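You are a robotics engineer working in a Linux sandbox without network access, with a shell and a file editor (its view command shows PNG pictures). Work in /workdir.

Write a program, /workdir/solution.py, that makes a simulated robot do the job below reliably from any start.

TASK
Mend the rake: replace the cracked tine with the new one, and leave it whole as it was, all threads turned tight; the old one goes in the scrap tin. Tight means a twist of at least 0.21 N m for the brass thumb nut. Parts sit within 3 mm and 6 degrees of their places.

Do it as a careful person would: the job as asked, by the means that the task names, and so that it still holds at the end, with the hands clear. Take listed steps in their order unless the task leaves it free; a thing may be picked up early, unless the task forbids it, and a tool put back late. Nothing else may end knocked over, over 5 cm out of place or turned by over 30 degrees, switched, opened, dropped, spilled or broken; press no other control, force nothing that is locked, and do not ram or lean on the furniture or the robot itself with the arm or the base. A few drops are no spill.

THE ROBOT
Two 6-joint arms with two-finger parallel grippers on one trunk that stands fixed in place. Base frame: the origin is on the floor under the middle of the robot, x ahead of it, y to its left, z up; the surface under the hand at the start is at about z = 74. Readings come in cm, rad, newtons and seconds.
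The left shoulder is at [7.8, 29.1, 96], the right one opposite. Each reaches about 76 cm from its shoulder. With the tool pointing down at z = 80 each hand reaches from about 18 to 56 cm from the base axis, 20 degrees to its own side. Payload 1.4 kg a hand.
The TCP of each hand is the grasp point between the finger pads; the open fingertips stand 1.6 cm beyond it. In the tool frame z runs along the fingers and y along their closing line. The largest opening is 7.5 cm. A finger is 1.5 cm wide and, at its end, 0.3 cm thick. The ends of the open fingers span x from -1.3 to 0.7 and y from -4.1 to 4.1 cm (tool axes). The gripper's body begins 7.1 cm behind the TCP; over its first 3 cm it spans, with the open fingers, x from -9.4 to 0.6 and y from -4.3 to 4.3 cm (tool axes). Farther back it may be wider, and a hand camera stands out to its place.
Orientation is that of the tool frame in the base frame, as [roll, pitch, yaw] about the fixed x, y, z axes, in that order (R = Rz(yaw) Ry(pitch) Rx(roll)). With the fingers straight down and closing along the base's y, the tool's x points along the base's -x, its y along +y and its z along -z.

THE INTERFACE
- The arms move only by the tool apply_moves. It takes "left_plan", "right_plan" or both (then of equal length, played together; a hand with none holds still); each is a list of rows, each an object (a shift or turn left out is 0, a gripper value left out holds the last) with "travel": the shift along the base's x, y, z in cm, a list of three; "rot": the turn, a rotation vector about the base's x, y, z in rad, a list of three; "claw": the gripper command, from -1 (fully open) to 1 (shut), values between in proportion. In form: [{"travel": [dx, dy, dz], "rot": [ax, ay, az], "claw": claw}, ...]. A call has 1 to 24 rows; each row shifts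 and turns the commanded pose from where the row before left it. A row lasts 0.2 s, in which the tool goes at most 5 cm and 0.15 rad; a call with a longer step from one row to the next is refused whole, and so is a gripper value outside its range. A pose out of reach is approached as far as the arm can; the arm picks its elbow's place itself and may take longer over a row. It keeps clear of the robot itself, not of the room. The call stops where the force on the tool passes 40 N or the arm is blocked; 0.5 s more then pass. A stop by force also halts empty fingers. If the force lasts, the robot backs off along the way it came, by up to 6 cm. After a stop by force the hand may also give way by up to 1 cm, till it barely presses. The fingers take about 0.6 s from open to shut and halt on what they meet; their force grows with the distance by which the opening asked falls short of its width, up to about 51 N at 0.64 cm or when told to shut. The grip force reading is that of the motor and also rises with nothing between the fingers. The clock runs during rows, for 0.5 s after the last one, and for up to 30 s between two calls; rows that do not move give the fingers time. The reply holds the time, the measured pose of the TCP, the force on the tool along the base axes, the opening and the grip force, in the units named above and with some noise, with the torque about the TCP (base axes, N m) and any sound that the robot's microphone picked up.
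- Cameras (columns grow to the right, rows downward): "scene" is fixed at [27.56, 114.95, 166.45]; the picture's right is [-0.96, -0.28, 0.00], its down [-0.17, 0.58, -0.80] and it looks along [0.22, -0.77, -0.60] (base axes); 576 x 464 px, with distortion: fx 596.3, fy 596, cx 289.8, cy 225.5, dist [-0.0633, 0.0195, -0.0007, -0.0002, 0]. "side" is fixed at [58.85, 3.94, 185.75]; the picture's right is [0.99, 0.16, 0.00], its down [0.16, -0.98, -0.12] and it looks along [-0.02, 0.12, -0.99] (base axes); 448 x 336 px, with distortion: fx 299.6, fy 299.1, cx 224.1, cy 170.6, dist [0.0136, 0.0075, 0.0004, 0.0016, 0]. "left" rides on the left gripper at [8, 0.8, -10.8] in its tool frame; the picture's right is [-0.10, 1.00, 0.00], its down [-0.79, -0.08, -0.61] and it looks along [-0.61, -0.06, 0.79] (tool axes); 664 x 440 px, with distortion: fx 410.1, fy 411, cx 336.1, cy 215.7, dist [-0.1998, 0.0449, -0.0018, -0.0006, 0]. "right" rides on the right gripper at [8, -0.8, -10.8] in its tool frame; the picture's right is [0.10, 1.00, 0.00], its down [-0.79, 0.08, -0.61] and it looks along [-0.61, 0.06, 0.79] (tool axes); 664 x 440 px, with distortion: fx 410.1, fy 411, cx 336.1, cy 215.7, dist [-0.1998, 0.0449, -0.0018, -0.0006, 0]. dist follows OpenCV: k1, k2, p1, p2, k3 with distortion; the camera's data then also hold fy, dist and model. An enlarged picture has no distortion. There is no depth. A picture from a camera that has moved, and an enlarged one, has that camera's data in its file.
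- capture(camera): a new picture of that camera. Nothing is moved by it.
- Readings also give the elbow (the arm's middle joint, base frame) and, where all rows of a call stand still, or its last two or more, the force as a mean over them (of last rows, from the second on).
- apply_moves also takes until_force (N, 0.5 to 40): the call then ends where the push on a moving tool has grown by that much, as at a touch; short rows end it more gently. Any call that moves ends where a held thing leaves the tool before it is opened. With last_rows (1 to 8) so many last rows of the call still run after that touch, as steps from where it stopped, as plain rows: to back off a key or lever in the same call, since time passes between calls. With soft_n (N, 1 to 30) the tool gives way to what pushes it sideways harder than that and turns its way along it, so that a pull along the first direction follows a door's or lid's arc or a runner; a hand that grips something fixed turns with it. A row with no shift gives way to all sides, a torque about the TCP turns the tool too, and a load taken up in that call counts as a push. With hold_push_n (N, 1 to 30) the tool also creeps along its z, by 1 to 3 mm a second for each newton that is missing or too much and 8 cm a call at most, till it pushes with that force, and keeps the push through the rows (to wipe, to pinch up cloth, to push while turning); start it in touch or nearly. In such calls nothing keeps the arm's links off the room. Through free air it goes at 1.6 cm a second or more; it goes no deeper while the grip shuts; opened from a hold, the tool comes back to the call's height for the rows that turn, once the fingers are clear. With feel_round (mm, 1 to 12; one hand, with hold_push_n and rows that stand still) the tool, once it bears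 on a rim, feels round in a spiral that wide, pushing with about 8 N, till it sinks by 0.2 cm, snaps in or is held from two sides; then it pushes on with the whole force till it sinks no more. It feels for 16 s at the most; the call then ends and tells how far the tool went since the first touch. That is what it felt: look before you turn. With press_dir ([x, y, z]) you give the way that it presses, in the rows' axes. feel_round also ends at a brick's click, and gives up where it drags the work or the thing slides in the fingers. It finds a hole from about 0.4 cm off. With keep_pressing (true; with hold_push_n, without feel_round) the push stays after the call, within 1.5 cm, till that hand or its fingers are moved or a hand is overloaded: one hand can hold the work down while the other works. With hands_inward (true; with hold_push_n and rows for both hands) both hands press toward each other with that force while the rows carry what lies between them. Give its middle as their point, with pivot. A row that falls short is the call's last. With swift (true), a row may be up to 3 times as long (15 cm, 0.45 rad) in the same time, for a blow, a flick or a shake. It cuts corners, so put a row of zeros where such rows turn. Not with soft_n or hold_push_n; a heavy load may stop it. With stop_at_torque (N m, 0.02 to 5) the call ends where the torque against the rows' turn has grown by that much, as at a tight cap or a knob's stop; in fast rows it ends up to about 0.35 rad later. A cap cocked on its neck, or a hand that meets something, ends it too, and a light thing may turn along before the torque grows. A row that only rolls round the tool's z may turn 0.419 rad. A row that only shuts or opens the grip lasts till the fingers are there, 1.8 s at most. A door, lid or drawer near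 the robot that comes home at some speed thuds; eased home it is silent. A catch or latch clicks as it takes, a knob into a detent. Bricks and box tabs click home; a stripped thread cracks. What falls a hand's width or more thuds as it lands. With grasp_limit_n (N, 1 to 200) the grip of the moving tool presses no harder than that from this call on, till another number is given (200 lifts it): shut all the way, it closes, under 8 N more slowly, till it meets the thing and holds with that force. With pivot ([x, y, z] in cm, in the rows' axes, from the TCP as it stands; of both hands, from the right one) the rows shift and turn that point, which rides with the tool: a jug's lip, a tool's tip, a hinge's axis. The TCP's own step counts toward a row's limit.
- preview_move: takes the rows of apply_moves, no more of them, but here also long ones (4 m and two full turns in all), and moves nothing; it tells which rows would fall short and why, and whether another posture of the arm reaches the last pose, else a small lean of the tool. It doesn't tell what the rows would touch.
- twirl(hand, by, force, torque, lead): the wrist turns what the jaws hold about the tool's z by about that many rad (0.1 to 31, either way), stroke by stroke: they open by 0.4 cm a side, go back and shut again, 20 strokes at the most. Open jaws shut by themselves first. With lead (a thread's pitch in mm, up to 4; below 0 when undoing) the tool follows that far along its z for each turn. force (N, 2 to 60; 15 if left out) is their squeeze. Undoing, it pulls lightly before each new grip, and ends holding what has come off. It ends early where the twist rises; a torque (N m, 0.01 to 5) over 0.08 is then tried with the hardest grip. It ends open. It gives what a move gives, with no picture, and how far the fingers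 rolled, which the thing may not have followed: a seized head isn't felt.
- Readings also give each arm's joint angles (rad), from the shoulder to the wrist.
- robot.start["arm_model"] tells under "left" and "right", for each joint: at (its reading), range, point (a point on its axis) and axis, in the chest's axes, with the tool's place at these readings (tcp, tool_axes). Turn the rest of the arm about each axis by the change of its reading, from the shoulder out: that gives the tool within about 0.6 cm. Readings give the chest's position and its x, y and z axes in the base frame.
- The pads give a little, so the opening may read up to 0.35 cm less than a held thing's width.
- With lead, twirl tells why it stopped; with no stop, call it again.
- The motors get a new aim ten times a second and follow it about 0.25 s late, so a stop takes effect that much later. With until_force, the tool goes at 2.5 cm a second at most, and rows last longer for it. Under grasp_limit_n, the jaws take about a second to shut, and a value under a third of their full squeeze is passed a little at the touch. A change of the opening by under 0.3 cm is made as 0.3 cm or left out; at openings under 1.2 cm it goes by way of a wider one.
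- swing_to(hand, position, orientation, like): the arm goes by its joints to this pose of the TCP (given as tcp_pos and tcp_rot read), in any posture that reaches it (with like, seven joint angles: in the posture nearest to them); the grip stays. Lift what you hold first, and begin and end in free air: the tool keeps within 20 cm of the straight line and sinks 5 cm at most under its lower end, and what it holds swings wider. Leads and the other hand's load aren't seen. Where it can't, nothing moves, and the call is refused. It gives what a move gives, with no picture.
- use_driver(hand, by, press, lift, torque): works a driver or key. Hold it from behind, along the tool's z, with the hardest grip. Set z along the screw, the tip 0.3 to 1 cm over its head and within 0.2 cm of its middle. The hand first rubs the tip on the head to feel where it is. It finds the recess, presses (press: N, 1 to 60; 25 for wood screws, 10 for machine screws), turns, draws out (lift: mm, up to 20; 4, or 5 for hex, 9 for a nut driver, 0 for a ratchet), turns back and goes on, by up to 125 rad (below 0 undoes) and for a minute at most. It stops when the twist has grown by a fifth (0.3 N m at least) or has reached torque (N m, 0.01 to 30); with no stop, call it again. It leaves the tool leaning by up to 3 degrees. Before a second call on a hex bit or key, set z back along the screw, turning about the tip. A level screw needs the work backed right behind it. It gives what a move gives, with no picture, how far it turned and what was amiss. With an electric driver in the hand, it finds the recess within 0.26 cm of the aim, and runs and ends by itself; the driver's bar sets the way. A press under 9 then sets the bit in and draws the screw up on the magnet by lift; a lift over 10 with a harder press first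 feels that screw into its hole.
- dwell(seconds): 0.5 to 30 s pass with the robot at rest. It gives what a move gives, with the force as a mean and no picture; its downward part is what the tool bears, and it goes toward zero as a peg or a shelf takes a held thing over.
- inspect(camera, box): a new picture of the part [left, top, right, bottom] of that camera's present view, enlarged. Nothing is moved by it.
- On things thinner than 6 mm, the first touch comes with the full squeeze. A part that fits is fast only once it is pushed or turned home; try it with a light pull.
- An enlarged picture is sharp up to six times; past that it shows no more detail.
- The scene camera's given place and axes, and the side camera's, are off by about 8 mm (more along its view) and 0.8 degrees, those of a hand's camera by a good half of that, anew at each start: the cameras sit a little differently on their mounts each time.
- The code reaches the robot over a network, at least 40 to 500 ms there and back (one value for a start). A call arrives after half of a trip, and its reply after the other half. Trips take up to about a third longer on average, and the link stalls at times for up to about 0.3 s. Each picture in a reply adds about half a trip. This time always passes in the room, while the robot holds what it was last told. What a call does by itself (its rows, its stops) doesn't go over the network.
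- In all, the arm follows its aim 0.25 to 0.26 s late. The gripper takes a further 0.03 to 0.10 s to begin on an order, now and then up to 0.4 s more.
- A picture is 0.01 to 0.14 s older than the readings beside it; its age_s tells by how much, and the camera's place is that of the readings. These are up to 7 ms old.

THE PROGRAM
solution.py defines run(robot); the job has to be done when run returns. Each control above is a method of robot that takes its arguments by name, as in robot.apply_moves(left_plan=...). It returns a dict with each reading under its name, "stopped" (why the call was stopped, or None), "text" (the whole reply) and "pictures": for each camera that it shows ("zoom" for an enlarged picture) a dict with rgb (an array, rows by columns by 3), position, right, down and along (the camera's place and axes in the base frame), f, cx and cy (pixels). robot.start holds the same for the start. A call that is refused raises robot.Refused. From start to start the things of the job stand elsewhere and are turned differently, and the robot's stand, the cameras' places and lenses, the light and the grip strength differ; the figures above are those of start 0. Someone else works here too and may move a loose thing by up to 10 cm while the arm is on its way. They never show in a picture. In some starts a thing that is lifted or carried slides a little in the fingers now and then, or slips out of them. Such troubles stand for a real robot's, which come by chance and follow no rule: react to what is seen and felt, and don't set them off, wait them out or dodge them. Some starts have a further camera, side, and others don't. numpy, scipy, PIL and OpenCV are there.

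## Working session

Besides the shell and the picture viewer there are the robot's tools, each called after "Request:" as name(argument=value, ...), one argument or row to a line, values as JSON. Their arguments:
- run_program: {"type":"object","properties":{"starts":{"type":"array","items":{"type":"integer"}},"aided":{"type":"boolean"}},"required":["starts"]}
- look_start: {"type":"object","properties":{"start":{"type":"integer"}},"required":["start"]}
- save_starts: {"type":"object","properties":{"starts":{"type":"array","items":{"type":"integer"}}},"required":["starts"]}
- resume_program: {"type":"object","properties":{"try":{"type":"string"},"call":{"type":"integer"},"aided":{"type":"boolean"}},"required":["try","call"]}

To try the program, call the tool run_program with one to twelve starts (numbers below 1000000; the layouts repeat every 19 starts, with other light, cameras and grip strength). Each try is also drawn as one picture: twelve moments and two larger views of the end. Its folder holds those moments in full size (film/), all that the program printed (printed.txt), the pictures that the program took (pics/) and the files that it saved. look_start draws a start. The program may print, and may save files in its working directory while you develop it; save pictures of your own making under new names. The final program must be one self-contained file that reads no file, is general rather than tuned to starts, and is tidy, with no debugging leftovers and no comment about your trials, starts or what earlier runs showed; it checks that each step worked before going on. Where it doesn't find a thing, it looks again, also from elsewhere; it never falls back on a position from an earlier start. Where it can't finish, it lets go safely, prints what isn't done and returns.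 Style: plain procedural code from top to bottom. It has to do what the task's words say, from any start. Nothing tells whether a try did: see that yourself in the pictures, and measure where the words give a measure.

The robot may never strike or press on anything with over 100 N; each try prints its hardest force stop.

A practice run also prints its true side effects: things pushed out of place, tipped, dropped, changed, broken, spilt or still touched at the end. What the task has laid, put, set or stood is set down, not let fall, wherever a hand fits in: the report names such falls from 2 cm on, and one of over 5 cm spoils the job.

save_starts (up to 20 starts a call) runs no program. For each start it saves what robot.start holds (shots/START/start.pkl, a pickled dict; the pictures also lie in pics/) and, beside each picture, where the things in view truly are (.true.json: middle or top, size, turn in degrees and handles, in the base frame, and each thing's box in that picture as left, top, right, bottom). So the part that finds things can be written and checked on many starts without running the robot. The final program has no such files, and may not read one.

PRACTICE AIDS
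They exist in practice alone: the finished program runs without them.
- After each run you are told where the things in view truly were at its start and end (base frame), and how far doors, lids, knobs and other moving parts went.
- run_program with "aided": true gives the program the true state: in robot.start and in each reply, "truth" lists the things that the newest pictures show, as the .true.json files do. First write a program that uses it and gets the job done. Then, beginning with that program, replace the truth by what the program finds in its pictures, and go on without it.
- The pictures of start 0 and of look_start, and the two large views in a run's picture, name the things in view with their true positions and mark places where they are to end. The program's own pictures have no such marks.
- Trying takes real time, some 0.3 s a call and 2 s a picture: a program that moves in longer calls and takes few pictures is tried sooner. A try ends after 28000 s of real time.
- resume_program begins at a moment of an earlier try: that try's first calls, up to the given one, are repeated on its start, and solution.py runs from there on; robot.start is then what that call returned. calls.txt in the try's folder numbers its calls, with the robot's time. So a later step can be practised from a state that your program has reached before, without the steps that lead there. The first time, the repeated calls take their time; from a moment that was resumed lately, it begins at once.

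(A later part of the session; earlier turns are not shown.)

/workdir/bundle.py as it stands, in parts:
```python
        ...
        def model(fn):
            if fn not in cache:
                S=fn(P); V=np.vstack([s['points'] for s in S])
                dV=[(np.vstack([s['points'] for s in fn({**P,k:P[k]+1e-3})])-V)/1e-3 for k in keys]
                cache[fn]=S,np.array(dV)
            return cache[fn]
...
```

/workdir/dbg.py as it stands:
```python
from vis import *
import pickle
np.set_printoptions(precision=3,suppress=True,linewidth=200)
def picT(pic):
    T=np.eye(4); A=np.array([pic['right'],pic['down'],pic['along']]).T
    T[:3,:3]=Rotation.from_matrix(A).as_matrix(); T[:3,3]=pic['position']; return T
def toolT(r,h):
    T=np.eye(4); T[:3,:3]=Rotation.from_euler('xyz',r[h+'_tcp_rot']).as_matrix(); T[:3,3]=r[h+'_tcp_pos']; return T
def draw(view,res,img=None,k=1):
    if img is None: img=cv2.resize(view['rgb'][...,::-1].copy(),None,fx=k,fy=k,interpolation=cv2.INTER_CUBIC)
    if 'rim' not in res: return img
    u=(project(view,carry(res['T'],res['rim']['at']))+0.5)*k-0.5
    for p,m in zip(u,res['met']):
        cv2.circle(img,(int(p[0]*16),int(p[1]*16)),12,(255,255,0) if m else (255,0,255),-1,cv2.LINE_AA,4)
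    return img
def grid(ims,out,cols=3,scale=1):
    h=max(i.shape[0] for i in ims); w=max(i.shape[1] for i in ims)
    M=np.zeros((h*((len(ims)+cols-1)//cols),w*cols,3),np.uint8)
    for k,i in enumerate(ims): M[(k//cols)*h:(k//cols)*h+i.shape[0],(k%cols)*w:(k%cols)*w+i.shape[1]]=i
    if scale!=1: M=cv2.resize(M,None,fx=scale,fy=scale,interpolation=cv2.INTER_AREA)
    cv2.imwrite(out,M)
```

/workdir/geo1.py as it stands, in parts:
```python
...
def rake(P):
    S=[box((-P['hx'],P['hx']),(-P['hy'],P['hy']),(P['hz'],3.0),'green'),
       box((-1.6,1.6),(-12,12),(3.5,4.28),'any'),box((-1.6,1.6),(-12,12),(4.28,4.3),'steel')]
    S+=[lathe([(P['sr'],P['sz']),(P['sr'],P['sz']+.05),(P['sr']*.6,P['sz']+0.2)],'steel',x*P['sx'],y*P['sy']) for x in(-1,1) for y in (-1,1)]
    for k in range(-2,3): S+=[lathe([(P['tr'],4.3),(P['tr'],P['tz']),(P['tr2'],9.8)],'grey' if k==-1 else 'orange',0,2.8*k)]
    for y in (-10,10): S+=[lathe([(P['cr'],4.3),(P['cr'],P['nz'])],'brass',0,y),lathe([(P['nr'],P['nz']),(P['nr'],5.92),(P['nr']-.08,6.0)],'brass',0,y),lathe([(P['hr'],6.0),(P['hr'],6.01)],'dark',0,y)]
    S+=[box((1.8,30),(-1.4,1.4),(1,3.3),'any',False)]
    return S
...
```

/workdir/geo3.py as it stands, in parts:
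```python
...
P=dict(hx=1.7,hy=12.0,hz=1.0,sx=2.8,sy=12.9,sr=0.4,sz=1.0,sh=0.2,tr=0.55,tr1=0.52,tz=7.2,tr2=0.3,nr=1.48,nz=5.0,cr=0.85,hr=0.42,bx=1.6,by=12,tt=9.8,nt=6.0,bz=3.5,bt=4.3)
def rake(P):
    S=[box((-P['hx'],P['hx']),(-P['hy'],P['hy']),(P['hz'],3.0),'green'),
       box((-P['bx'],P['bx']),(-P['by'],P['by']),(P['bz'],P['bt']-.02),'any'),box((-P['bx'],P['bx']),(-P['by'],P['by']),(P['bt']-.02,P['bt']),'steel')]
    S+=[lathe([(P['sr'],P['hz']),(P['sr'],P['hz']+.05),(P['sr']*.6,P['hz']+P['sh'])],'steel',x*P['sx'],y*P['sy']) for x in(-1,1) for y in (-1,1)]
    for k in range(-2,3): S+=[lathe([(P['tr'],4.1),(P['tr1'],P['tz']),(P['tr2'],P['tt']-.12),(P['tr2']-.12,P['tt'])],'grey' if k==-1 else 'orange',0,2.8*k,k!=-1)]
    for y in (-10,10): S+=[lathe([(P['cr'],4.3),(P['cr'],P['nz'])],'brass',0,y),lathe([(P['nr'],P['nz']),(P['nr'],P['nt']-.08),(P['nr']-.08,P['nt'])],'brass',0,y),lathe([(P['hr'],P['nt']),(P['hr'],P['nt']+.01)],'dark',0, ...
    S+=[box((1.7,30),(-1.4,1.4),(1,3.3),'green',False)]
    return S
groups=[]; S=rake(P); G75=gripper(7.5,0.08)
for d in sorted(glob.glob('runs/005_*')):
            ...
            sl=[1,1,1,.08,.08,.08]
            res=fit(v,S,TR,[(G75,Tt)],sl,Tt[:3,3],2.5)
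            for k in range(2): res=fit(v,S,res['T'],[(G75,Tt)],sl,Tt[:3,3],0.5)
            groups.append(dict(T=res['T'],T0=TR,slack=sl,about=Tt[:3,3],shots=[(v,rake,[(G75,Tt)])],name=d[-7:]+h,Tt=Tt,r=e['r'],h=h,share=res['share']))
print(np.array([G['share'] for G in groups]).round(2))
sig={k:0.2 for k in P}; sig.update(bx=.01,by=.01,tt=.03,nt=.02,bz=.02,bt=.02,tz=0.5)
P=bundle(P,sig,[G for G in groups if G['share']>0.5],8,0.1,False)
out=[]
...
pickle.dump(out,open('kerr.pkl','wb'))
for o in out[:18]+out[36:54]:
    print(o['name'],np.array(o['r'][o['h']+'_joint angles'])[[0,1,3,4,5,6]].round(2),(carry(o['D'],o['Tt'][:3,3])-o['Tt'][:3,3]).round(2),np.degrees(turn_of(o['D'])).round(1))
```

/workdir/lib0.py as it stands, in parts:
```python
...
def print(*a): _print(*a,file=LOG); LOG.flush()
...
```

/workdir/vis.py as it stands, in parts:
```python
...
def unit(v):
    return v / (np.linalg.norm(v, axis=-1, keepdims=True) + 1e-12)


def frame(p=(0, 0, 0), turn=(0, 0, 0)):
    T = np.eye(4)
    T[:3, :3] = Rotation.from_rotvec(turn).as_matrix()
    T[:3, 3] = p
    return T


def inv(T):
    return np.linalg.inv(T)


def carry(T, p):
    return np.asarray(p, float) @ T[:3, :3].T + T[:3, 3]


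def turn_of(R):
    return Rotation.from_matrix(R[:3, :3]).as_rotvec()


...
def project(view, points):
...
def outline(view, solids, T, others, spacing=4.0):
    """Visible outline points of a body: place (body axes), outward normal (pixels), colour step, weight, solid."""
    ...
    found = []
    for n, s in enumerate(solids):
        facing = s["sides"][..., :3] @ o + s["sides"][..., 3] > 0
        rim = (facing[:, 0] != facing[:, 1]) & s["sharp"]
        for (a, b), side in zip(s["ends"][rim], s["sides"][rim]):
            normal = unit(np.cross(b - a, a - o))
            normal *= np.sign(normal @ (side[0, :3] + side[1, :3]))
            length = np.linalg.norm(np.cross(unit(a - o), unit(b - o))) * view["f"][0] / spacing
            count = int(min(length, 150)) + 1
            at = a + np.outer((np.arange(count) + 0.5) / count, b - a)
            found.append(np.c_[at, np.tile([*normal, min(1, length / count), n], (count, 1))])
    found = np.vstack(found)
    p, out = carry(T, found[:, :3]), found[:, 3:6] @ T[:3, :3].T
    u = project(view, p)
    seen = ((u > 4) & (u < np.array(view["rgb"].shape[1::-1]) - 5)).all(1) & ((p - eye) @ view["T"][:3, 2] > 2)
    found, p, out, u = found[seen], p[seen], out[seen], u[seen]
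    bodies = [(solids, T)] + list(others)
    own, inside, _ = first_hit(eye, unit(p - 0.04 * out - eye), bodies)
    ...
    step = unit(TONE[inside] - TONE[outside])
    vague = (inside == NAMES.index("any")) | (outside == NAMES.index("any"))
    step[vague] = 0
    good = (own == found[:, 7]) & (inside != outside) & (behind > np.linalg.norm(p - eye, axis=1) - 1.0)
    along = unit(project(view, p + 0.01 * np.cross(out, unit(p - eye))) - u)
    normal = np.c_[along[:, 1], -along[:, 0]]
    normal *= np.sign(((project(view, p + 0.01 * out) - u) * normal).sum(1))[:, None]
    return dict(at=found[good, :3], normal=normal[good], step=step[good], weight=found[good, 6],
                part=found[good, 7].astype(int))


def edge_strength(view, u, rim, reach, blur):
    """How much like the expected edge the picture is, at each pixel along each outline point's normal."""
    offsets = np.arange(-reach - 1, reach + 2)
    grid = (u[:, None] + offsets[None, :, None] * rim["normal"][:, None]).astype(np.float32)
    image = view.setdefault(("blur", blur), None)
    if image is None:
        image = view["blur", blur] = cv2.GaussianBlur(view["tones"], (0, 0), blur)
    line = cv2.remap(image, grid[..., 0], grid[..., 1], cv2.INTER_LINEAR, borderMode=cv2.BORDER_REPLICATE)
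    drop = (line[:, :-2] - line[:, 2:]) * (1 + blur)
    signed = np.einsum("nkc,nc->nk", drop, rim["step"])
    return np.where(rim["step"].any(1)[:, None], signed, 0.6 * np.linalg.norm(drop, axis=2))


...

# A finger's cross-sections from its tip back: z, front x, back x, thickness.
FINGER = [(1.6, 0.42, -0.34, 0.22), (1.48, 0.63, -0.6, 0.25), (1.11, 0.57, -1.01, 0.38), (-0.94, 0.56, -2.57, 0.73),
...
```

View /workdir/v/a.png

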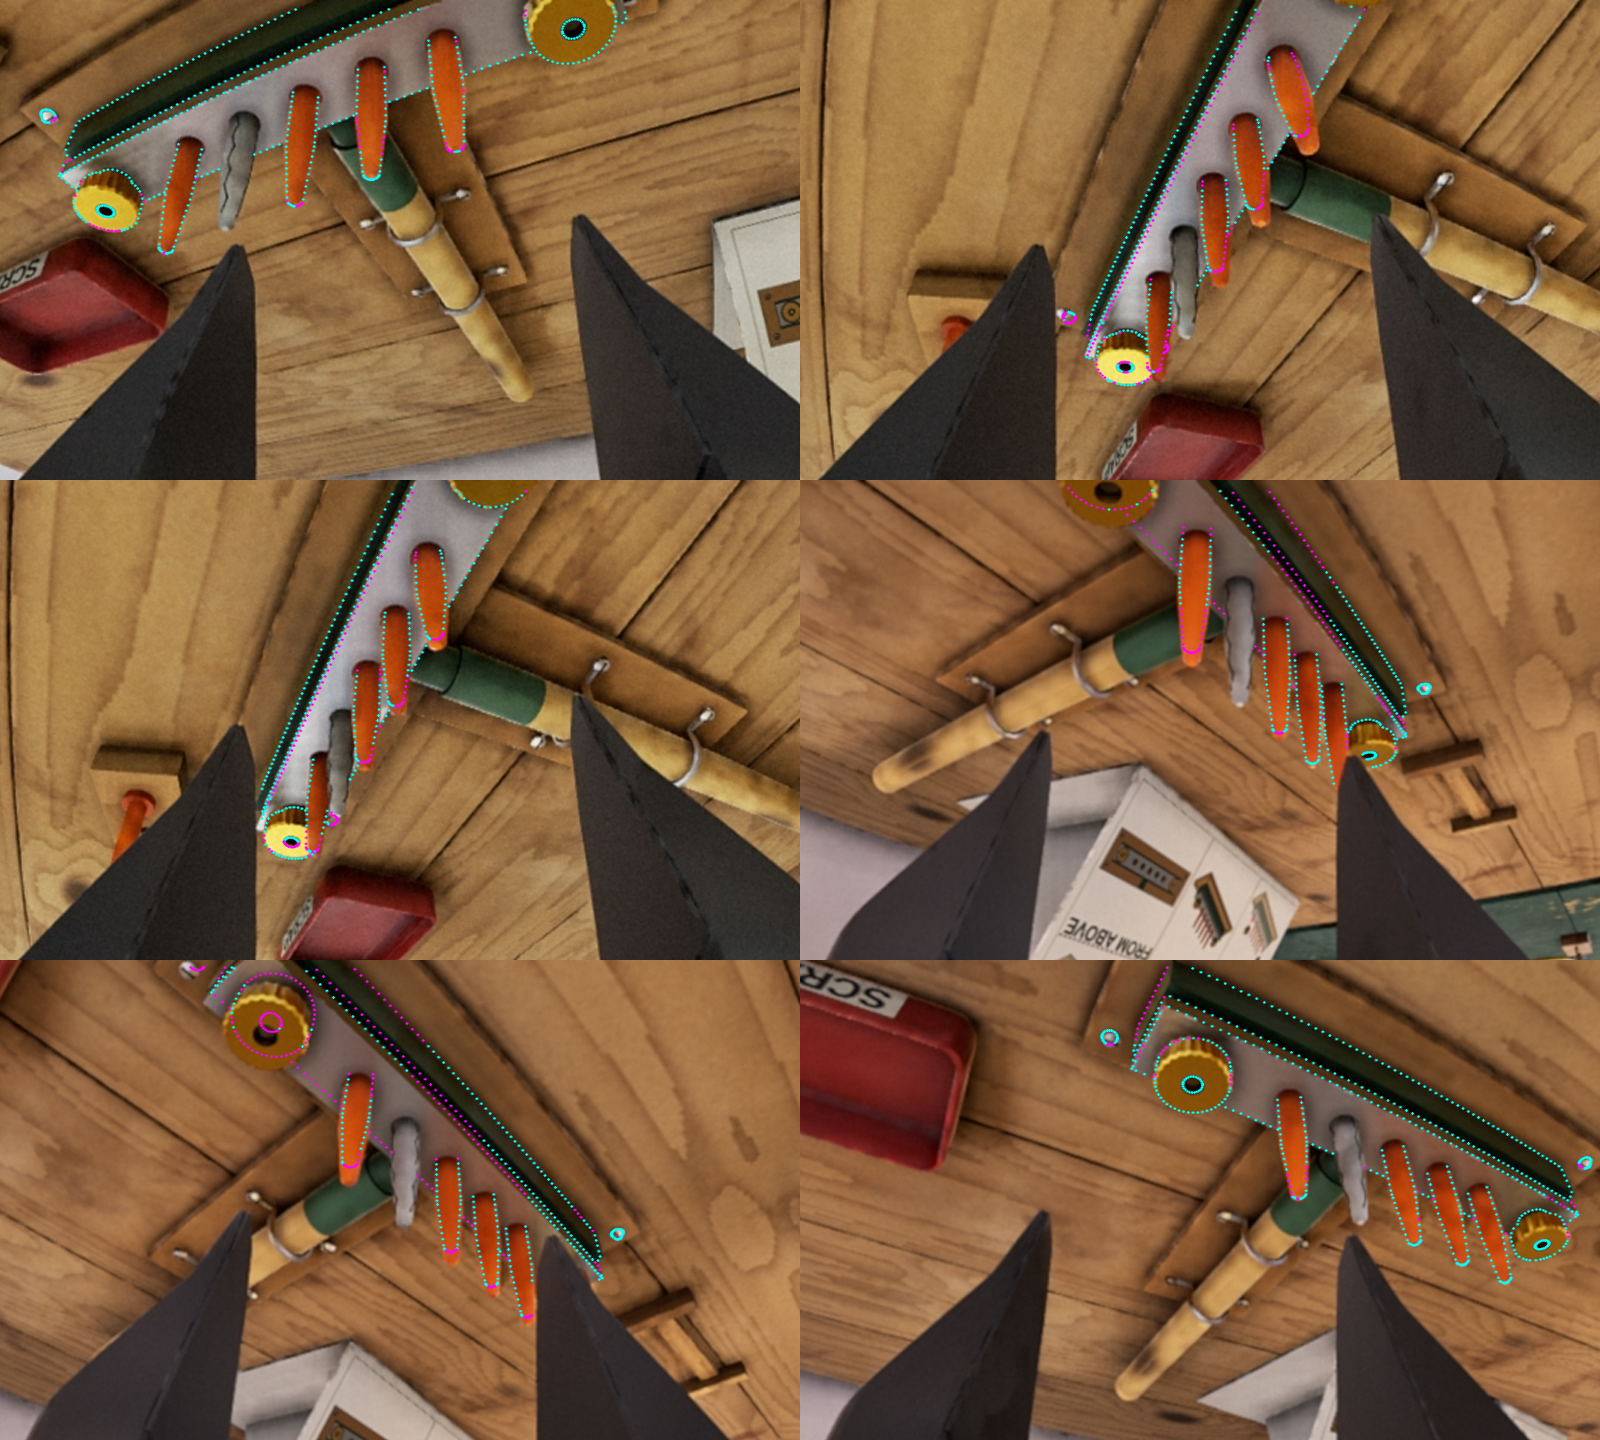

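```bash
cd /workdir; python3 - <<'EOF'
s=open('vis.py').read()
a=s.index('def edge_strength'); b=s.index("# A finger's cross")
new='''def sample(view, kind, blur, pixels):
    if (kind, blur) not in view:
        view[kind, blur] = cv2.GaussianBlur(view[kind].astype(np.float32), (0, 0), blur)
    pixels = pixels.astype(np.float32)
    return cv2.remap(view[kind, blur], pixels[..., 0], pixels[..., 1], cv2.INTER_LINEAR,
                     borderMode=cv2.BORDER_REPLICATE)


def find_edges(view, u, rim, reach):
    """For each outline point: how far along its normal the expected edge lies, and how clear it is."""
    offsets = np.arange(-reach - 1, reach + 2)
    grid = u[:, None] + offsets[None, :, None] * rim["normal"][:, None]
    tone, rgb = sample(view, "tones", 1.0, grid), sample(view, "rgb", 0.8, grid)
    drop = 2 * (tone[:, :-2] - tone[:, 2:])
    strength = np.where(rim["step"].any(1)[:, None], np.einsum("nkc,nc->nk", drop, rim["step"]),
                        0.6 * np.linalg.norm(drop, axis=2))
    a, b, c = strength[:, :-2], strength[:, 1:-1], strength[:, 2:]
    merit = np.where((b >= a) & (b > c) & (b > 0.08), np.sqrt(np.abs(b)), 0) * np.exp(-(offsets[2:-2] / reach) ** 2)
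    i, k = np.arange(len(u)), merit.argmax(1)
    offset = offsets[k + 2].astype(float)
    change = (np.diff(rgb, axis=1) ** 2).sum(2) + 1e-3
    between = offsets[1:] - 0.5
    for _ in range(3):
        w = change * np.exp(-0.5 * ((between - offset[:, None]) / 1.3) ** 2)
        offset = w @ between / w.sum(1)
    return offset, np.clip(b[i, k] / 0.3, 0, 1) * (merit[i, k] > 0)


def nudged(T, x, about):
    return frame(about + x[:3], x[3:]) @ frame(-about) @ T


def project_nudged(view, points, xs, about):
    turns = Rotation.from_rotvec(xs[:, 3:]).as_matrix()
    return project(view, (points - about) @ turns.transpose(0, 2, 1) + (about + xs[:, :3])[:, None])


def coarse_search(view, solids, T0, others, prior, about, spread):
    """Annealed random search for the nudge that lays the outline on the right colour steps."""
    rng = np.random.default_rng(1)
    best = np.zeros((1, 6))
    for n, size in enumerate(np.geomspace(spread, 0.07, int(3.5 * np.log(spread / 0.07)) + 2)):
        if n % 3 == 0:
            rim = outline(view, solids, nudged(T0, best[0], about), others, 8.0)
            clear = np.flatnonzero(rim["step"].any(1))
            if len(clear) < 8:
                break
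            pick = rng.choice(clear, 220, p=rim["weight"][clear] / rim["weight"][clear].sum())
            points, normal, step = carry(T0, rim["at"][pick]), rim["normal"][pick], rim["step"][pick]
            scale = view["f"][0] / np.median(np.linalg.norm(points - view["T"][:3, 3], axis=1))
        u = project_nudged(view, points, best[0] + np.vstack([np.zeros(6), 1e-4 * np.eye(6)]), about)
        J = ((u[1:] - u[0]) / 1e-4 / scale).reshape(6, -1)
        cover = np.linalg.inv(prior + J @ J.T / len(points) / size ** 2)
        count = 1500 if n == 0 else 400
        steps = rng.multivariate_normal(np.zeros(6), cover, count) * rng.uniform(0.2, 0.9, (count, 1))
        xs = np.vstack([best, best[rng.integers(len(best), size=count)] + steps])
        u = project_nudged(view, points, xs, about)
        gap = max(1.5, min(0.45 * size, 0.4) * scale)
        blur = float(np.ceil(gap / 2))
        drop = sample(view, "tones", blur, u - gap * normal) - sample(view, "tones", blur, u + gap * normal)
        score = np.tanh((drop * step).sum(2) / 0.35).mean(1) - 0.002 * ((xs @ prior) * xs).sum(1)
        best = xs[np.argsort(-score)[:10 if size > 0.15 else 4]]
    return best[0]


def fit(view, solids, T0, others, slack, about, spread=0.5):
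    """Pose of a body whose outline best matches the picture, near T0; share is the part of it that matches."""
    prior = np.diag(1 / np.square(slack)) if np.ndim(slack) == 1 else slack
    x = coarse_search(view, solids, T0, others, prior, about, spread) if spread else np.zeros(6)
    for n, width in enumerate([0.25, 0.18, 0.12, 0.08, 0.08]):
        if n in (0, 2):
            rim = outline(view, solids, nudged(T0, x, about), others)
            if len(rim["at"]) < 12:
                return dict(T=T0, share=0.0, count=0, info=np.zeros((6, 6)), x=np.zeros(6))
            points = carry(T0, rim["at"])
            scale = view["f"][0] / np.median(np.linalg.norm(points - view["T"][:3, 3], axis=1))
        reach = max(4, int(width * scale))
        u = project_nudged(view, points, x[None], about)[0]
        offset, trust = find_edges(view, u, rim, reach)
        goal = (u * rim["normal"]).sum(1) + offset
        tolerance = max(0.8, reach / 4)
        for k in range(4):
            u = project_nudged(view, points, x + np.vstack([np.zeros(6), 1e-4 * np.eye(6)]), about)
            place = (u * rim["normal"]).sum(2)
            J, miss = (place[1:] - place[0]).T / 1e-4, goal - place[0]
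            w = rim["weight"] * trust / (1 + (miss / tolerance / (3, 2, 1, 1)[k]) ** 2) / (2.5 * tolerance) ** 2
            info = J.T @ (J * w[:, None])
            x = x + np.linalg.solve(info + prior, J.T @ (w * miss) - prior @ x)
    met = (trust > 0.3) & (np.abs(miss) < max(1.3, 0.04 * scale))
    return dict(T=nudged(T0, x, about), x=x, info=info, share=rim["weight"] @ met / rim["weight"].sum(),
                count=rim["weight"] @ met, rim=rim, met=met, miss=miss, trust=trust, scale=scale)


'''
open('vis.py','w').write(s[:a]+new+s[b:])
s=open('bundle.py').read().replace('rc,1.0)','rc)'); open('bundle.py','w').write(s)
s=open('geo3.py').read()
s=s.replace("for k in range(2): res=fit(v,S,res['T'],[(G75,Tt)],sl,Tt[:3,3],0.5)","").replace('Tt[:3,3],2.5)','Tt[:3,3],2.0)').replace("(P['tr'],4.1)","(P['tr'],4.3)")
s=s.replace("groups=[];","P.update(hx=1.78,hz=.9,sx=2.85,sy=12.93,sr=.35,sh=.3,tr=.5,tr1=.5,tz=6.95,tr2=.27,nr=1.45,nz=5.07,cr=.82,hr=.37,tt=9.78)\ngroups=[];")
open('geo3.py','w').write(s)
EOF
time python3 geo3.py
```

```text
[0.88 0.87 0.83 0.85 0.54 0.92 0.73 0.84 0.81 0.88 0.83 0.77 0.85 0.55 0.76 0.81 0.85 0.86 0.9  0.61 0.79 0.82 0.87 0.9  0.82 0.89 0.83 0.88 0.86 0.89 0.89 0.82 0.91 0.92 0.82 0.79 0.88 0.71 0.84
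 0.88 0.85 0.88 0.71 0.72 0.84 0.83 0.92 0.48 0.85 0.86 0.74 0.93 0.89 0.86 0.88 0.88 0.52 0.85 0.89 0.61 0.82 0.85 0.79 0.85 0.9  0.9  0.83 0.54 0.5  0.81 0.85 0.9  0.87 0.55 0.86 0.64 0.75 0.82
 0.9  0.85 0.88 0.85 0.91 0.81 0.91 0.87 0.87 0.53 0.9  0.8  0.89 0.87 0.86 0.8  0.7  0.9  0.84 0.85 0.87 0.86 0.55 0.84 0.89 0.55 0.87 0.88 0.78 0.85]
{'hx': (1.748, 0.007), 'hy': (12.092, 0.014), 'hz': (0.757, 0.018), 'sx': (2.889, 0.014), 'sy': (13.073, 0.017), 'sr': (0.163, 0.013), 'sz': (1.0, 0.2), 'sh': (0.415, 0.036), 'tr': (0.555, 0.002), 'tr1': (0.523, 0.002), 'tz': (7.327, 0.03), 'tr2': (0.279, 0.002), 'nr': (1.443, 0.002), 'nz': (5.05, 0.01), 'cr': (0.823, 0.029), 'hr': (0.412, 0.003), 'bx': (1.606, 0.001), 'by': (12.004, 0.005), 'tt': (9.816, 0.01), 'nt': (6.083, 0.008), 'bz': (3.605, 0.008), 'bt': (4.376, 0.007)}
_start0left [0.46 0.61 1.26 0.92 1.6  0.11] [-0.22 -0.21  0.43] [-1.9 -2.3 -1. ]
_start0left [0.41 0.54 1.51 0.72 1.69 0.28] [-0.24 -0.24  0.46] [-1.6 -2.4 -1.1]
_start0left [ 0.36  0.56  1.32  0.98  1.22 -0.88] [ 0.11 -0.31  0.71] [-1.2 -1.6 -0.7]
_start0left [ 0.32  0.5   1.46  0.83  1.08 -0.9 ] [ 0.03 -0.15  0.73] [-1.1 -1.8 -0.7]
_start0left [ 0.38  0.45  1.54  0.72  1.17 -0.7 ] [-0.06 -0.17  0.76] [-1.1 -2.1 -1.1]
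_start0left [ 0.31  0.4   1.68  0.55  1.36 -0.34] [-0.3  -0.31  0.77] [-1.  -2.7 -1.4]
_start0left [ 0.41  0.64  1.23  1.05  1.37 -0.74] [ 0.29 -0.31  1.16] [-0.1  0.  -0.3]
_start0left [0.39 0.83 0.84 1.32 1.66 0.56] [-0.25 -0.44  0.27] [-2.  -2.2 -1.1]
_start0left [0.36 0.8  1.06 1.1  1.59 0.04] [-0.23 -0.32  0.13] [-2.  -2.8 -1.1]
_start0right [0.56 0.74 1.08 0.98 1.64 0.21] [-0.1  -0.44 -0.12] [ 0.3  1.6 -1. ]
_start0right [0.56 1.   0.62 1.36 1.71 0.73] [-0.25 -0.2  -0.03] [ 0.1  1.1 -0.9]
_start0right [0.63 1.12 0.51 1.23 1.61 0.09] [-0.14 -0.69 -0.39] [-0.1  1.2 -1. ]
_start0right [ 0.56  0.63  1.34  0.67  1.42 -0.27] [-0.14 -0.41 -0.37] [ 0.1  1.5 -0.6]
_start0right [ 0.6   0.78  1.07  0.95  1.38 -0.49] [ 0.36 -0.68  1.12] [-2.6  5.9 -1.9]
_start0right [0.56 1.17 0.29 1.48 1.57 0.12] [-0.39 -0.39 -0.27] [ 0.4  0.7 -0.7]
_start0right [ 0.62  0.85  0.92  1.08  1.53 -0.15] [-0.13 -0.59 -0.31] [-0.2  1.3 -1. ]
_start0right [0.6  1.12 0.32 1.46 1.64 0.31] [-0.42 -0.33 -0.13] [ 0.1  0.8 -0.8]
_start0right [0.55 0.7  1.15 0.96 1.63 0.15] [-0.29 -0.29 -0.32] [-0.   1.5 -0.8]
start14left [0.46 0.59 1.36 0.85 1.61 0.11] [-0.13 -0.03  0.19] [-0.5 -1.   1.3]
start14left [ 0.49  0.78  1.08  1.13  1.48 -0.58] [ 0.42 -0.21  1.32] [2.8 3.9 2.2]
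start14left [ 0.35  0.5   1.46  0.82  1.44 -0.32] [-0.28 -0.09  0.12] [-0.3 -0.8  1. ]
start14left [0.48 0.42 1.74 0.39 1.58 0.03] [-0.22  0.01  0.25] [-0.7 -0.3  1.1]
start14left [0.46 0.73 1.18 0.95 1.66 0.29] [-0.26 -0.22  0.17] [-0.5 -1.2  1. ]
start14left [0.54 0.49 1.58 0.65 1.92 0.64] [-0.19  0.01  0.17] [-0.9 -0.9  1. ]
start14left [ 0.36  0.57  1.39  0.81  1.22 -0.73] [-0.13  0.09  0.55] [0.4 1.2 1.5]
start14left [ 0.43  0.8   1.02  1.18  1.45 -0.63] [ 0.06 -0.09  0.75] [1.4 1.4 1.8]
start14left [0.49 0.53 1.53 0.7  1.85 0.59] [-0.18 -0.01  0.17] [-0.7 -0.8  1.2]
start14right [0.55 0.79 1.   1.01 1.63 0.19] [-0.24 -0.17  0.05] [ 1.8  0.2 -1.1]
start14right [0.66 0.56 1.4  0.65 1.72 0.24] [-0.35 -0.15 -0.15] [ 1.7  0.8 -0.3]
start14right [ 0.58  1.01  0.6   1.33  1.52 -0.28] [ 0.41 -0.16  0.69] [ 0.1  4.6 -1.5]
start14right [0.61 1.1  0.31 1.5  1.63 0.29] [-0.34  0.11 -0.12] [ 1.5  0.2 -1.2]
start14right [0.61 1.11 0.31 1.51 1.63 0.3 ] [-0.27  0.16 -0.04] [ 1.7 -0.1 -1.1]
start14right [ 0.59  1.11  0.31  1.5   1.47 -0.45] [0.26 0.21 0.53] [ 0.2  2.7 -1.3]
start14right [0.61 0.53 1.57 0.47 1.61 0.08] [-0.15 -0.1   0.4 ] [ 1.6  0.9 -0.8]
start14right [0.62 1.15 0.31 1.48 1.73 0.72] [0.2  0.41 0.58] [ 2.3 -0.1 -1.2]
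start14right [0.56 0.93 0.77 1.23 1.68 0.43] [-0.59 -0.05 -0.41] [ 1.4  0.5 -1.1]
real	1m31.585s
user	1m29.440s
sys	0m2.564s
```

```bash
cd /workdir; python3 - <<'EOF'
s=open('vis.py').read()
a=s.index('def coarse_search'); b=s.index("# A finger's cross")
new='''def likely_shifts(view, rim, T0, prior, about, spread):
    """Nudges that slide the outline onto the right colour steps, the best first."""
    rng = np.random.default_rng(1)
    weight = rim["weight"] * rim["step"].any(1) + 1e-6
    pick = rng.choice(len(weight), 200, p=weight / weight.sum())
    points, normal, step = carry(T0, rim["at"][pick]), rim["normal"][pick], rim["step"][pick]
    scale = np.median(rim["scale"])
    u = project_nudged(view, points, np.vstack([np.zeros(6), 1e-4 * np.eye(6)]), about)
    J = ((u[1:] - u[0]) / 1e-4 / scale).reshape(6, -1)
    cover = np.linalg.inv(prior + J @ J.T / len(points) / spread ** 2)
    count = int(np.clip(1500 * spread, 300, 3000))
    xs = rng.multivariate_normal(np.zeros(6), cover, count) * rng.uniform(0, 1, (count, 1)) ** 0.5
    u = project_nudged(view, points, xs, about)
    gap = max(1.5, min(0.4 * spread, 0.35) * scale)
    blur = float(np.ceil(gap / 2))
    drop = sample(view, "tones", blur, u - gap * normal) - sample(view, "tones", blur, u + gap * normal)
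    score = np.tanh((drop * step).sum(2) / 0.35).mean(1) - 0.004 * ((xs @ prior) * xs).sum(1)
    return xs[np.argsort(-score)[:4]]


def settle(view, rim, T0, x, prior, about, widths):
    """Draws the outline onto the edges near it, within each of the widths (cm) in turn."""
    points = carry(T0, rim["at"])
    for width in widths:
        reach = np.maximum(4, width * rim["scale"])
        u = project_nudged(view, points, x[None], about)[0]
        offset, trust = find_edges(view, u, rim, reach)
        goal = (u * rim["normal"]).sum(1) + offset
        wide = width > 0.2
        tolerance = reach / 2 if wide else np.maximum(0.8, reach / 4)
        weight = rim["weight"] * trust * (rim["step"].any(1) | (not wide))
        for loose in (2, 1, 1):
            u = project_nudged(view, points, x + np.vstack([np.zeros(6), 1e-4 * np.eye(6)]), about)
            place = (u * rim["normal"]).sum(2)
            J, miss = (place[1:] - place[0]).T / 1e-4, goal - place[0]
            w = weight / (1 + (miss / tolerance / loose) ** 2) / (tolerance * (1 if wide else 2)) ** 2
            info = J.T @ (J * w[:, None])
            x = x + np.linalg.solve(info + prior, J.T @ (w * miss) - prior @ x)
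    met = (trust > 0.3) & (np.abs(miss) < np.maximum(1.3, 0.04 * rim["scale"]))
    return dict(T=nudged(T0, x, about), x=x, info=info, share=rim["weight"] @ met / rim["weight"].sum(),
                count=rim["weight"] @ met, rim=rim, met=met)


def fit(view, solids, T0, others, slack, about, spread=0.5):
    """Pose of a body whose outline best matches the picture, near T0; share is the part of it that matches."""
    prior = np.diag(1 / np.square(slack)) if np.ndim(slack) == 1 else slack
    best = nothing = dict(T=T0, share=0.0, count=0, info=np.zeros((6, 6)), x=np.zeros(6))
    rim = outline(view, solids, T0, others)
    if len(rim["at"]) < 12:
        return nothing
    if spread:
        widths = [w for w in (0.9, 0.6, 0.6, 0.4, 0.4, 0.25, 0.25, 0.15, 0.1) if w <= max(spread, 0.15)]
        tries = [settle(view, rim, T0, x, prior, about, widths[n:] or [0.1])
                 for n, x in enumerate([np.zeros(6), *likely_shifts(view, rim, T0, prior, about, spread)])]
        best = max(tries, key=lambda t: t["share"] - 0.003 * t["x"] @ prior @ t["x"])
        rim = outline(view, solids, best["T"], others)
        if len(rim["at"]) < 12:
            return nothing
    widths = [0.4, 0.25] if spread > 0.8 else []
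    return settle(view, rim, T0, best["x"], prior, about, widths + [0.15, 0.1, 0.08, 0.08])


'''
s=s[:a]+new+s[b:]
s=s.replace("""    offsets = np.arange(-reach - 1, reach + 2)
    grid""","""    offsets = np.arange(-int(np.max(reach)) - 2, int(np.max(reach)) + 3)
    grid""")
s=s.replace("""    merit = np.where((b >= a) & (b > c) & (b > 0.08), np.sqrt(np.abs(b)), 0) * np.exp(-(offsets[2:-2] / reach) ** 2)
""","""    far = np.abs(offsets[2:-2]) / np.reshape(reach, (-1, 1))
    merit = np.where((b >= a) & (b > c) & (b > 0.08) & (far <= 1), np.abs(b) ** 0.7 * np.exp(-far ** 2), 0)
""")
s=s.replace("""            count = int(min(length, 150)) + 1
""","""            length /= 3 if np.linalg.norm(b - a) > 10 else 1.5 if np.linalg.norm(b - a) > 1.5 else 1
            count = int(min(length, 150)) + 1
""")
s=s.replace("part=found[good, 7].astype(int))","part=found[good, 7].astype(int), scale=view[\"f\"][0] / np.linalg.norm(p[good] - eye, axis=1))")
open('vis.py','w').write(s)
s=open('geo3.py').read()
s=s.replace("P.update(hx=1.78,hz=.9,sx=2.85,sy=12.93,sr=.35,sh=.3,tr=.5,tr1=.5,tz=6.95,tr2=.27,nr=1.45,nz=5.07,cr=.82,hr=.37,tt=9.78)","P.update(hx=1.75,hz=.85,sx=2.85,sy=12.95,sr=.35,sh=.2,tr=.54,tr1=.52,tz=7.2,tr2=.28,nr=1.45,nz=5.0,cr=.82,hr=.41,tt=9.78)").replace("G['share']>0.5","G['share']>0.72").replace("tz=0.5)","tz=0.5,sr=0.01,sh=.01)").replace("out[:18]+out[36:54]","out[9:18]+out[36:54]")
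open('geo3.py','w').write(s)
EOF
time python3 geo3.py
```

```text
[0.92 0.91 0.89 0.92 0.8  0.95 0.8  0.88 0.83 0.86 0.83 0.84 0.87 0.82 0.78 0.85 0.82 0.84 0.9  0.77 0.83 0.91 0.86 0.96 0.87 0.9  0.86 0.91 0.9  0.91 0.96 0.88 0.9  0.93 0.87 0.86 0.93 0.79 0.87
 0.93 0.84 0.93 0.81 0.8  0.91 0.87 0.95 0.72 0.86 0.86 0.82 0.96 0.88 0.87 0.91 0.93 0.73 0.85 0.9  0.79 0.84 0.91 0.84 0.85 0.91 0.95 0.86 0.69 0.8  0.83 0.9  0.97 0.89 0.82 0.93 0.8  0.81 0.85
 0.92 0.9  0.91 0.88 0.93 0.89 0.92 0.93 0.94 0.78 0.92 0.86 0.92 0.93 0.95 0.94 0.84 0.92 0.84 0.92 0.89 0.88 0.86 0.84 0.91 0.82 0.93 0.9  0.79 0.87]
{'hx': (1.933, 0.006), 'hy': (11.97, 0.013), 'hz': (1.101, 0.013), 'sx': (2.817, 0.009), 'sy': (12.843, 0.012), 'sr': (0.354, 0.005), 'sz': (1.0, 0.2), 'sh': (0.198, 0.009), 'tr': (0.563, 0.002), 'tr1': (0.518, 0.003), 'tz': (7.35, 0.038), 'tr2': (0.28, 0.002), 'nr': (1.44, 0.002), 'nz': (5.039, 0.009), 'cr': (0.795, 0.017), 'hr': (0.412, 0.003), 'bx': (1.603, 0.002), 'by': (12.004, 0.005), 'tt': (9.816, 0.009), 'nt': (6.077, 0.006), 'bz': (3.578, 0.008), 'bt': (4.36, 0.006)}
_start0right [0.56 0.74 1.08 0.98 1.64 0.21] [-0.09 -0.44 -0.1 ] [ 0.2  1.7 -1. ]
_start0right [0.56 1.   0.62 1.36 1.71 0.73] [-0.18 -0.21 -0.02] [ 0.2  1.5 -0.9]
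_start0right [0.63 1.12 0.51 1.23 1.61 0.09] [-0.08 -0.68 -0.36] [-0.2  1.7 -1. ]
_start0right [ 0.56  0.63  1.34  0.67  1.42 -0.27] [-0.11 -0.42 -0.33] [-0.   1.8 -0.6]
_start0right [ 0.6   0.78  1.07  0.95  1.38 -0.49] [ 0.01 -0.59 -0.14] [-0.2  1.9 -1. ]
_start0right [0.56 1.17 0.29 1.48 1.57 0.12] [-0.29 -0.36 -0.14] [ 0.1  1.5 -0.8]
_start0right [ 0.62  0.85  0.92  1.08  1.53 -0.15] [-0.06 -0.58 -0.24] [-0.3  1.7 -1.1]
_start0right [0.6  1.12 0.32 1.46 1.64 0.31] [-0.29 -0.31 -0.08] [ 0.   1.4 -0.8]
_start0right [0.55 0.7  1.15 0.96 1.63 0.15] [-0.26 -0.28 -0.26] [-0.2  1.8 -0.9]
start14left [0.46 0.59 1.36 0.85 1.61 0.11] [-0.11 -0.03  0.2 ] [-0.5 -0.9  1.3]
start14left [ 0.49  0.78  1.08  1.13  1.48 -0.58] [-0.14  0.05  0.09] [-0.2 -0.6  1.5]
start14left [ 0.35  0.5   1.46  0.82  1.44 -0.32] [-0.21 -0.09  0.19] [-0.2 -0.4  1.1]
start14left [0.48 0.42 1.74 0.39 1.58 0.03] [-0.22  0.02  0.23] [-0.8 -0.3  1.1]
start14left [0.46 0.73 1.18 0.95 1.66 0.29] [-0.21 -0.22  0.18] [-0.6 -0.9  1. ]
start14left [0.54 0.49 1.58 0.65 1.92 0.64] [-0.17  0.01  0.18] [-0.8 -0.8  1. ]
start14left [ 0.36  0.57  1.39  0.81  1.22 -0.73] [-0.26  0.    0.34] [0.1 0.  1.2]
start14left [ 0.43  0.8   1.02  1.18  1.45 -0.63] [-0.19 -0.01  0.16] [-0.1 -0.6  1.5]
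start14left [0.49 0.53 1.53 0.7  1.85 0.59] [-0.17 -0.01  0.17] [-0.7 -0.8  1.2]
start14right [0.55 0.79 1.   1.01 1.63 0.19] [-0.2  -0.17  0.06] [ 1.8  0.4 -1.1]
start14right [0.66 0.56 1.4  0.65 1.72 0.24] [-0.34 -0.15 -0.16] [ 1.7  0.8 -0.3]
start14right [ 0.58  1.01  0.6   1.33  1.52 -0.28] [-0.17 -0.13  0.04] [ 1.   0.5 -1.5]
start14right [0.61 1.1  0.31 1.5  1.63 0.29] [-0.2   0.15 -0.04] [ 1.3  0.8 -1.3]
start14right [0.61 1.11 0.31 1.51 1.63 0.3 ] [-0.16  0.2   0.03] [ 1.6  0.5 -1.1]
start14right [ 0.59  1.11  0.31  1.5   1.47 -0.45] [-0.02  0.13  0.11] [ 1.1  1.1 -1.1]
start14right [0.61 0.53 1.57 0.47 1.61 0.08] [-0.15 -0.11  0.34] [ 1.7  0.7 -0.7]
start14right [0.62 1.15 0.31 1.48 1.73 0.72] [0.21 0.42 0.58] [ 2.3 -0.1 -1.2]
start14right [0.56 0.93 0.77 1.23 1.68 0.43] [-0.5  -0.05 -0.39] [ 1.3  1.  -1.1]
real	1m7.184s
user	1m5.737s
sys	0m2.099s
```

```bash
cd /workdir; python3 - <<'EOF'
s=open('geo3.py').read()
s=s.replace("P.update(hx=1.75,hz=.85,sx=2.85,sy=12.95,sr=.35,sh=.2,tr=.54,tr1=.52,tz=7.2,tr2=.28,nr=1.45,nz=5.0,cr=.82,hr=.41,tt=9.78)","P.update(hx=1.92,hz=1.02,sx=2.81,sy=12.84,sr=.36,sh=.2,tr=.56,tr1=.52,tz=7.3,tr2=.28,nr=1.44,nz=4.98,cr=.8,hr=.41,tt=9.76)").replace("nt=.02,bz=.02,bt=.02","nt=.002,bz=.02,bt=.02").replace("out[9:18]+out[36:54]","out[:0]").replace("G['share']>0.72","G['share']>0.8")
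open('geo3.py','w').write(s)
EOF
python3 geo3.py; cat > kfit.py <<'EOF'
from dbg import *
K=pickle.load(open('kerr.pkl','rb'))
M=pickle.load(open('shots/0/start.pkl','rb'))['arm_model']
def joints(model,q):
    T=np.eye(4); out=[]
    for i in (0,1,3,4,5,6):
        a=unit(np.array(model['axis'][i],float)); p=np.array(model['point'][i],float)+[0,0,96]
        out.append((carry(T,p),T[:3,:3]@a))
        T=T@frame(p,a*(q[i]-model['at'][i]))@frame(-p)
    return out
for name in sorted(set(k['name'] for k in K)):
    E=[k for k in K if k['name']==name and k['share']>0.75]
    A=[];b=[]
    for k in E:
        p=k['Tt'][:3,3]; J=np.array([np.r_[np.cross(a,p-o),a] for o,a in joints(M[k['h']],k['r'][k['h']+'_joint angles'])]).T
        A.append(J); b.append(np.r_[carry(k['D'],p)-p,turn_of(k['D'])])
    W=np.array([1,1,1,15,15,15.])
    A=np.array(A);b=np.array(b)
    x=np.linalg.lstsq((A*W[:,None]).reshape(-1,6),(b*W).ravel(),rcond=None)[0]; r=b-A@x
    U=np.array([1,1,1,57.3,57.3,57.3])
    print(name,len(E),np.degrees(x).round(1),'res',(np.sqrt((r**2).mean(0))*U).round(2),'raw sd',(b.std(0)*U).round(2))
EOF
python3 kfit.py
```

```text
[0.96 0.94 0.84 0.85 0.89 0.97 0.82 0.89 0.9  0.91 0.91 0.9  0.91 0.83 0.84 0.89 0.9  0.88 0.93 0.79 0.88 0.94 0.93 0.98 0.89 0.93 0.94 0.95 0.93 0.95 0.95 0.94 0.93 0.96 0.91 0.9  0.97 0.83 0.94
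 0.98 0.92 0.95 0.82 0.82 0.94 0.92 0.97 0.75 0.91 0.91 0.83 0.98 0.9  0.94 0.95 0.98 0.79 0.92 0.93 0.86 0.91 0.95 0.88 0.92 0.96 0.95 0.92 0.71 0.8  0.92 0.95 0.97 0.94 0.84 0.94 0.82 0.87 0.9
 0.95 0.92 0.84 0.95 0.95 0.94 0.96 0.86 0.85 0.81 0.85 0.91 0.95 0.96 0.98 0.88 0.81 0.93 0.9  0.96 0.93 0.93 0.9  0.91 0.94 0.85 0.93 0.92 0.82 0.92]
{'hx': (1.936, 0.006), 'hy': (11.952, 0.013), 'hz': (1.075, 0.013), 'sx': (2.811, 0.009), 'sy': (12.828, 0.012), 'sr': (0.359, 0.005), 'sz': (1.0, 0.2), 'sh': (0.197, 0.01), 'tr': (0.581, 0.002), 'tr1': (0.508, 0.003), 'tz': (7.411, 0.042), 'tr2': (0.279, 0.003), 'nr': (1.453, 0.002), 'nz': (5.015, 0.009), 'cr': (0.824, 0.011), 'hr': (0.413, 0.003), 'bx': (1.604, 0.002), 'by': (12.0, 0.005), 'tt': (9.769, 0.008), 'nt': (6.005, 0.002), 'bz': (3.542, 0.007), 'bt': (4.321, 0.005)}
_start0left 9 [ 0.1 -2.5  3.4 -3.3 -0.9 -0.7] res [0.17 0.07 0.2  0.29 0.27 0.21] raw sd [0.1  0.08 0.2  0.37 0.15 0.24]
_start0right 9 [-0.6  0.6 -0.7  1.4 -0.7  0.6] res [0.09 0.14 0.09 0.15 0.15 0.13] raw sd [0.1  0.15 0.11 0.17 0.19 0.13]
_start3left 9 [-0.8  2.7 -3.7  4.7 -0.4 -1.5] res [0.15 0.14 0.15 0.23 0.2  0.18] raw sd [0.07 0.15 0.21 0.26 0.13 0.18]
_start3right 8 [ 0.5  2.8 -5.1  4.4  2.  -3.1] res [0.55 0.39 0.96 1.03 1.41 0.18] raw sd [0.69 0.41 1.01 0.9  1.49 0.35]
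_start5left 9 [-0.7  0.7 -1.   1.5 -1.1 -1. ] res [0.08 0.09 0.09 0.15 0.33 0.23] raw sd [0.09 0.09 0.1  0.08 0.27 0.26]
_start5right 9 [ 0.  -0.4  0.7 -0.2 -0.   0.3] res [0.08 0.1  0.07 0.21 0.22 0.12] raw sd [0.11 0.09 0.08 0.21 0.22 0.13]
_start9left 9 [ 0.6 -0.4  0.7 -0.2  2.1  2.4] res [0.08 0.1  0.12 0.2  0.23 0.12] raw sd [0.07 0.11 0.12 0.49 0.38 0.21]
_start9right 9 [-0.1  0.9 -1.2  1.7  0.9  0.9] res [0.1  0.13 0.06 0.1  0.15 0.2 ] raw sd [0.08 0.14 0.07 0.14 0.19 0.19]
start11left 9 [-0.6  0.8 -1.2  1.8 -0.6  2.5] res [0.09 0.12 0.11 0.21 0.24 0.19] raw sd [0.07 0.14 0.13 0.4  0.57 0.3 ]
start11right 9 [ 0.6 -1.4  2.7 -2.   1.1  1.9] res [0.13 0.12 0.24 0.42 0.53 0.17] raw sd [0.19 0.17 0.26 0.47 0.49 0.14]
start14left 9 [ 0.1 -1.1  1.6 -1.2  0.3  1.3] res [0.05 0.06 0.06 0.11 0.14 0.17] raw sd [0.04 0.07 0.05 0.28 0.3  0.18]
start14right 9 [-0.4 -1.   1.9 -1.1 -1.3  1.2] res [0.18 0.14 0.26 0.3  0.31 0.2 ] raw sd [0.18 0.19 0.26 0.34 0.31 0.35]
```

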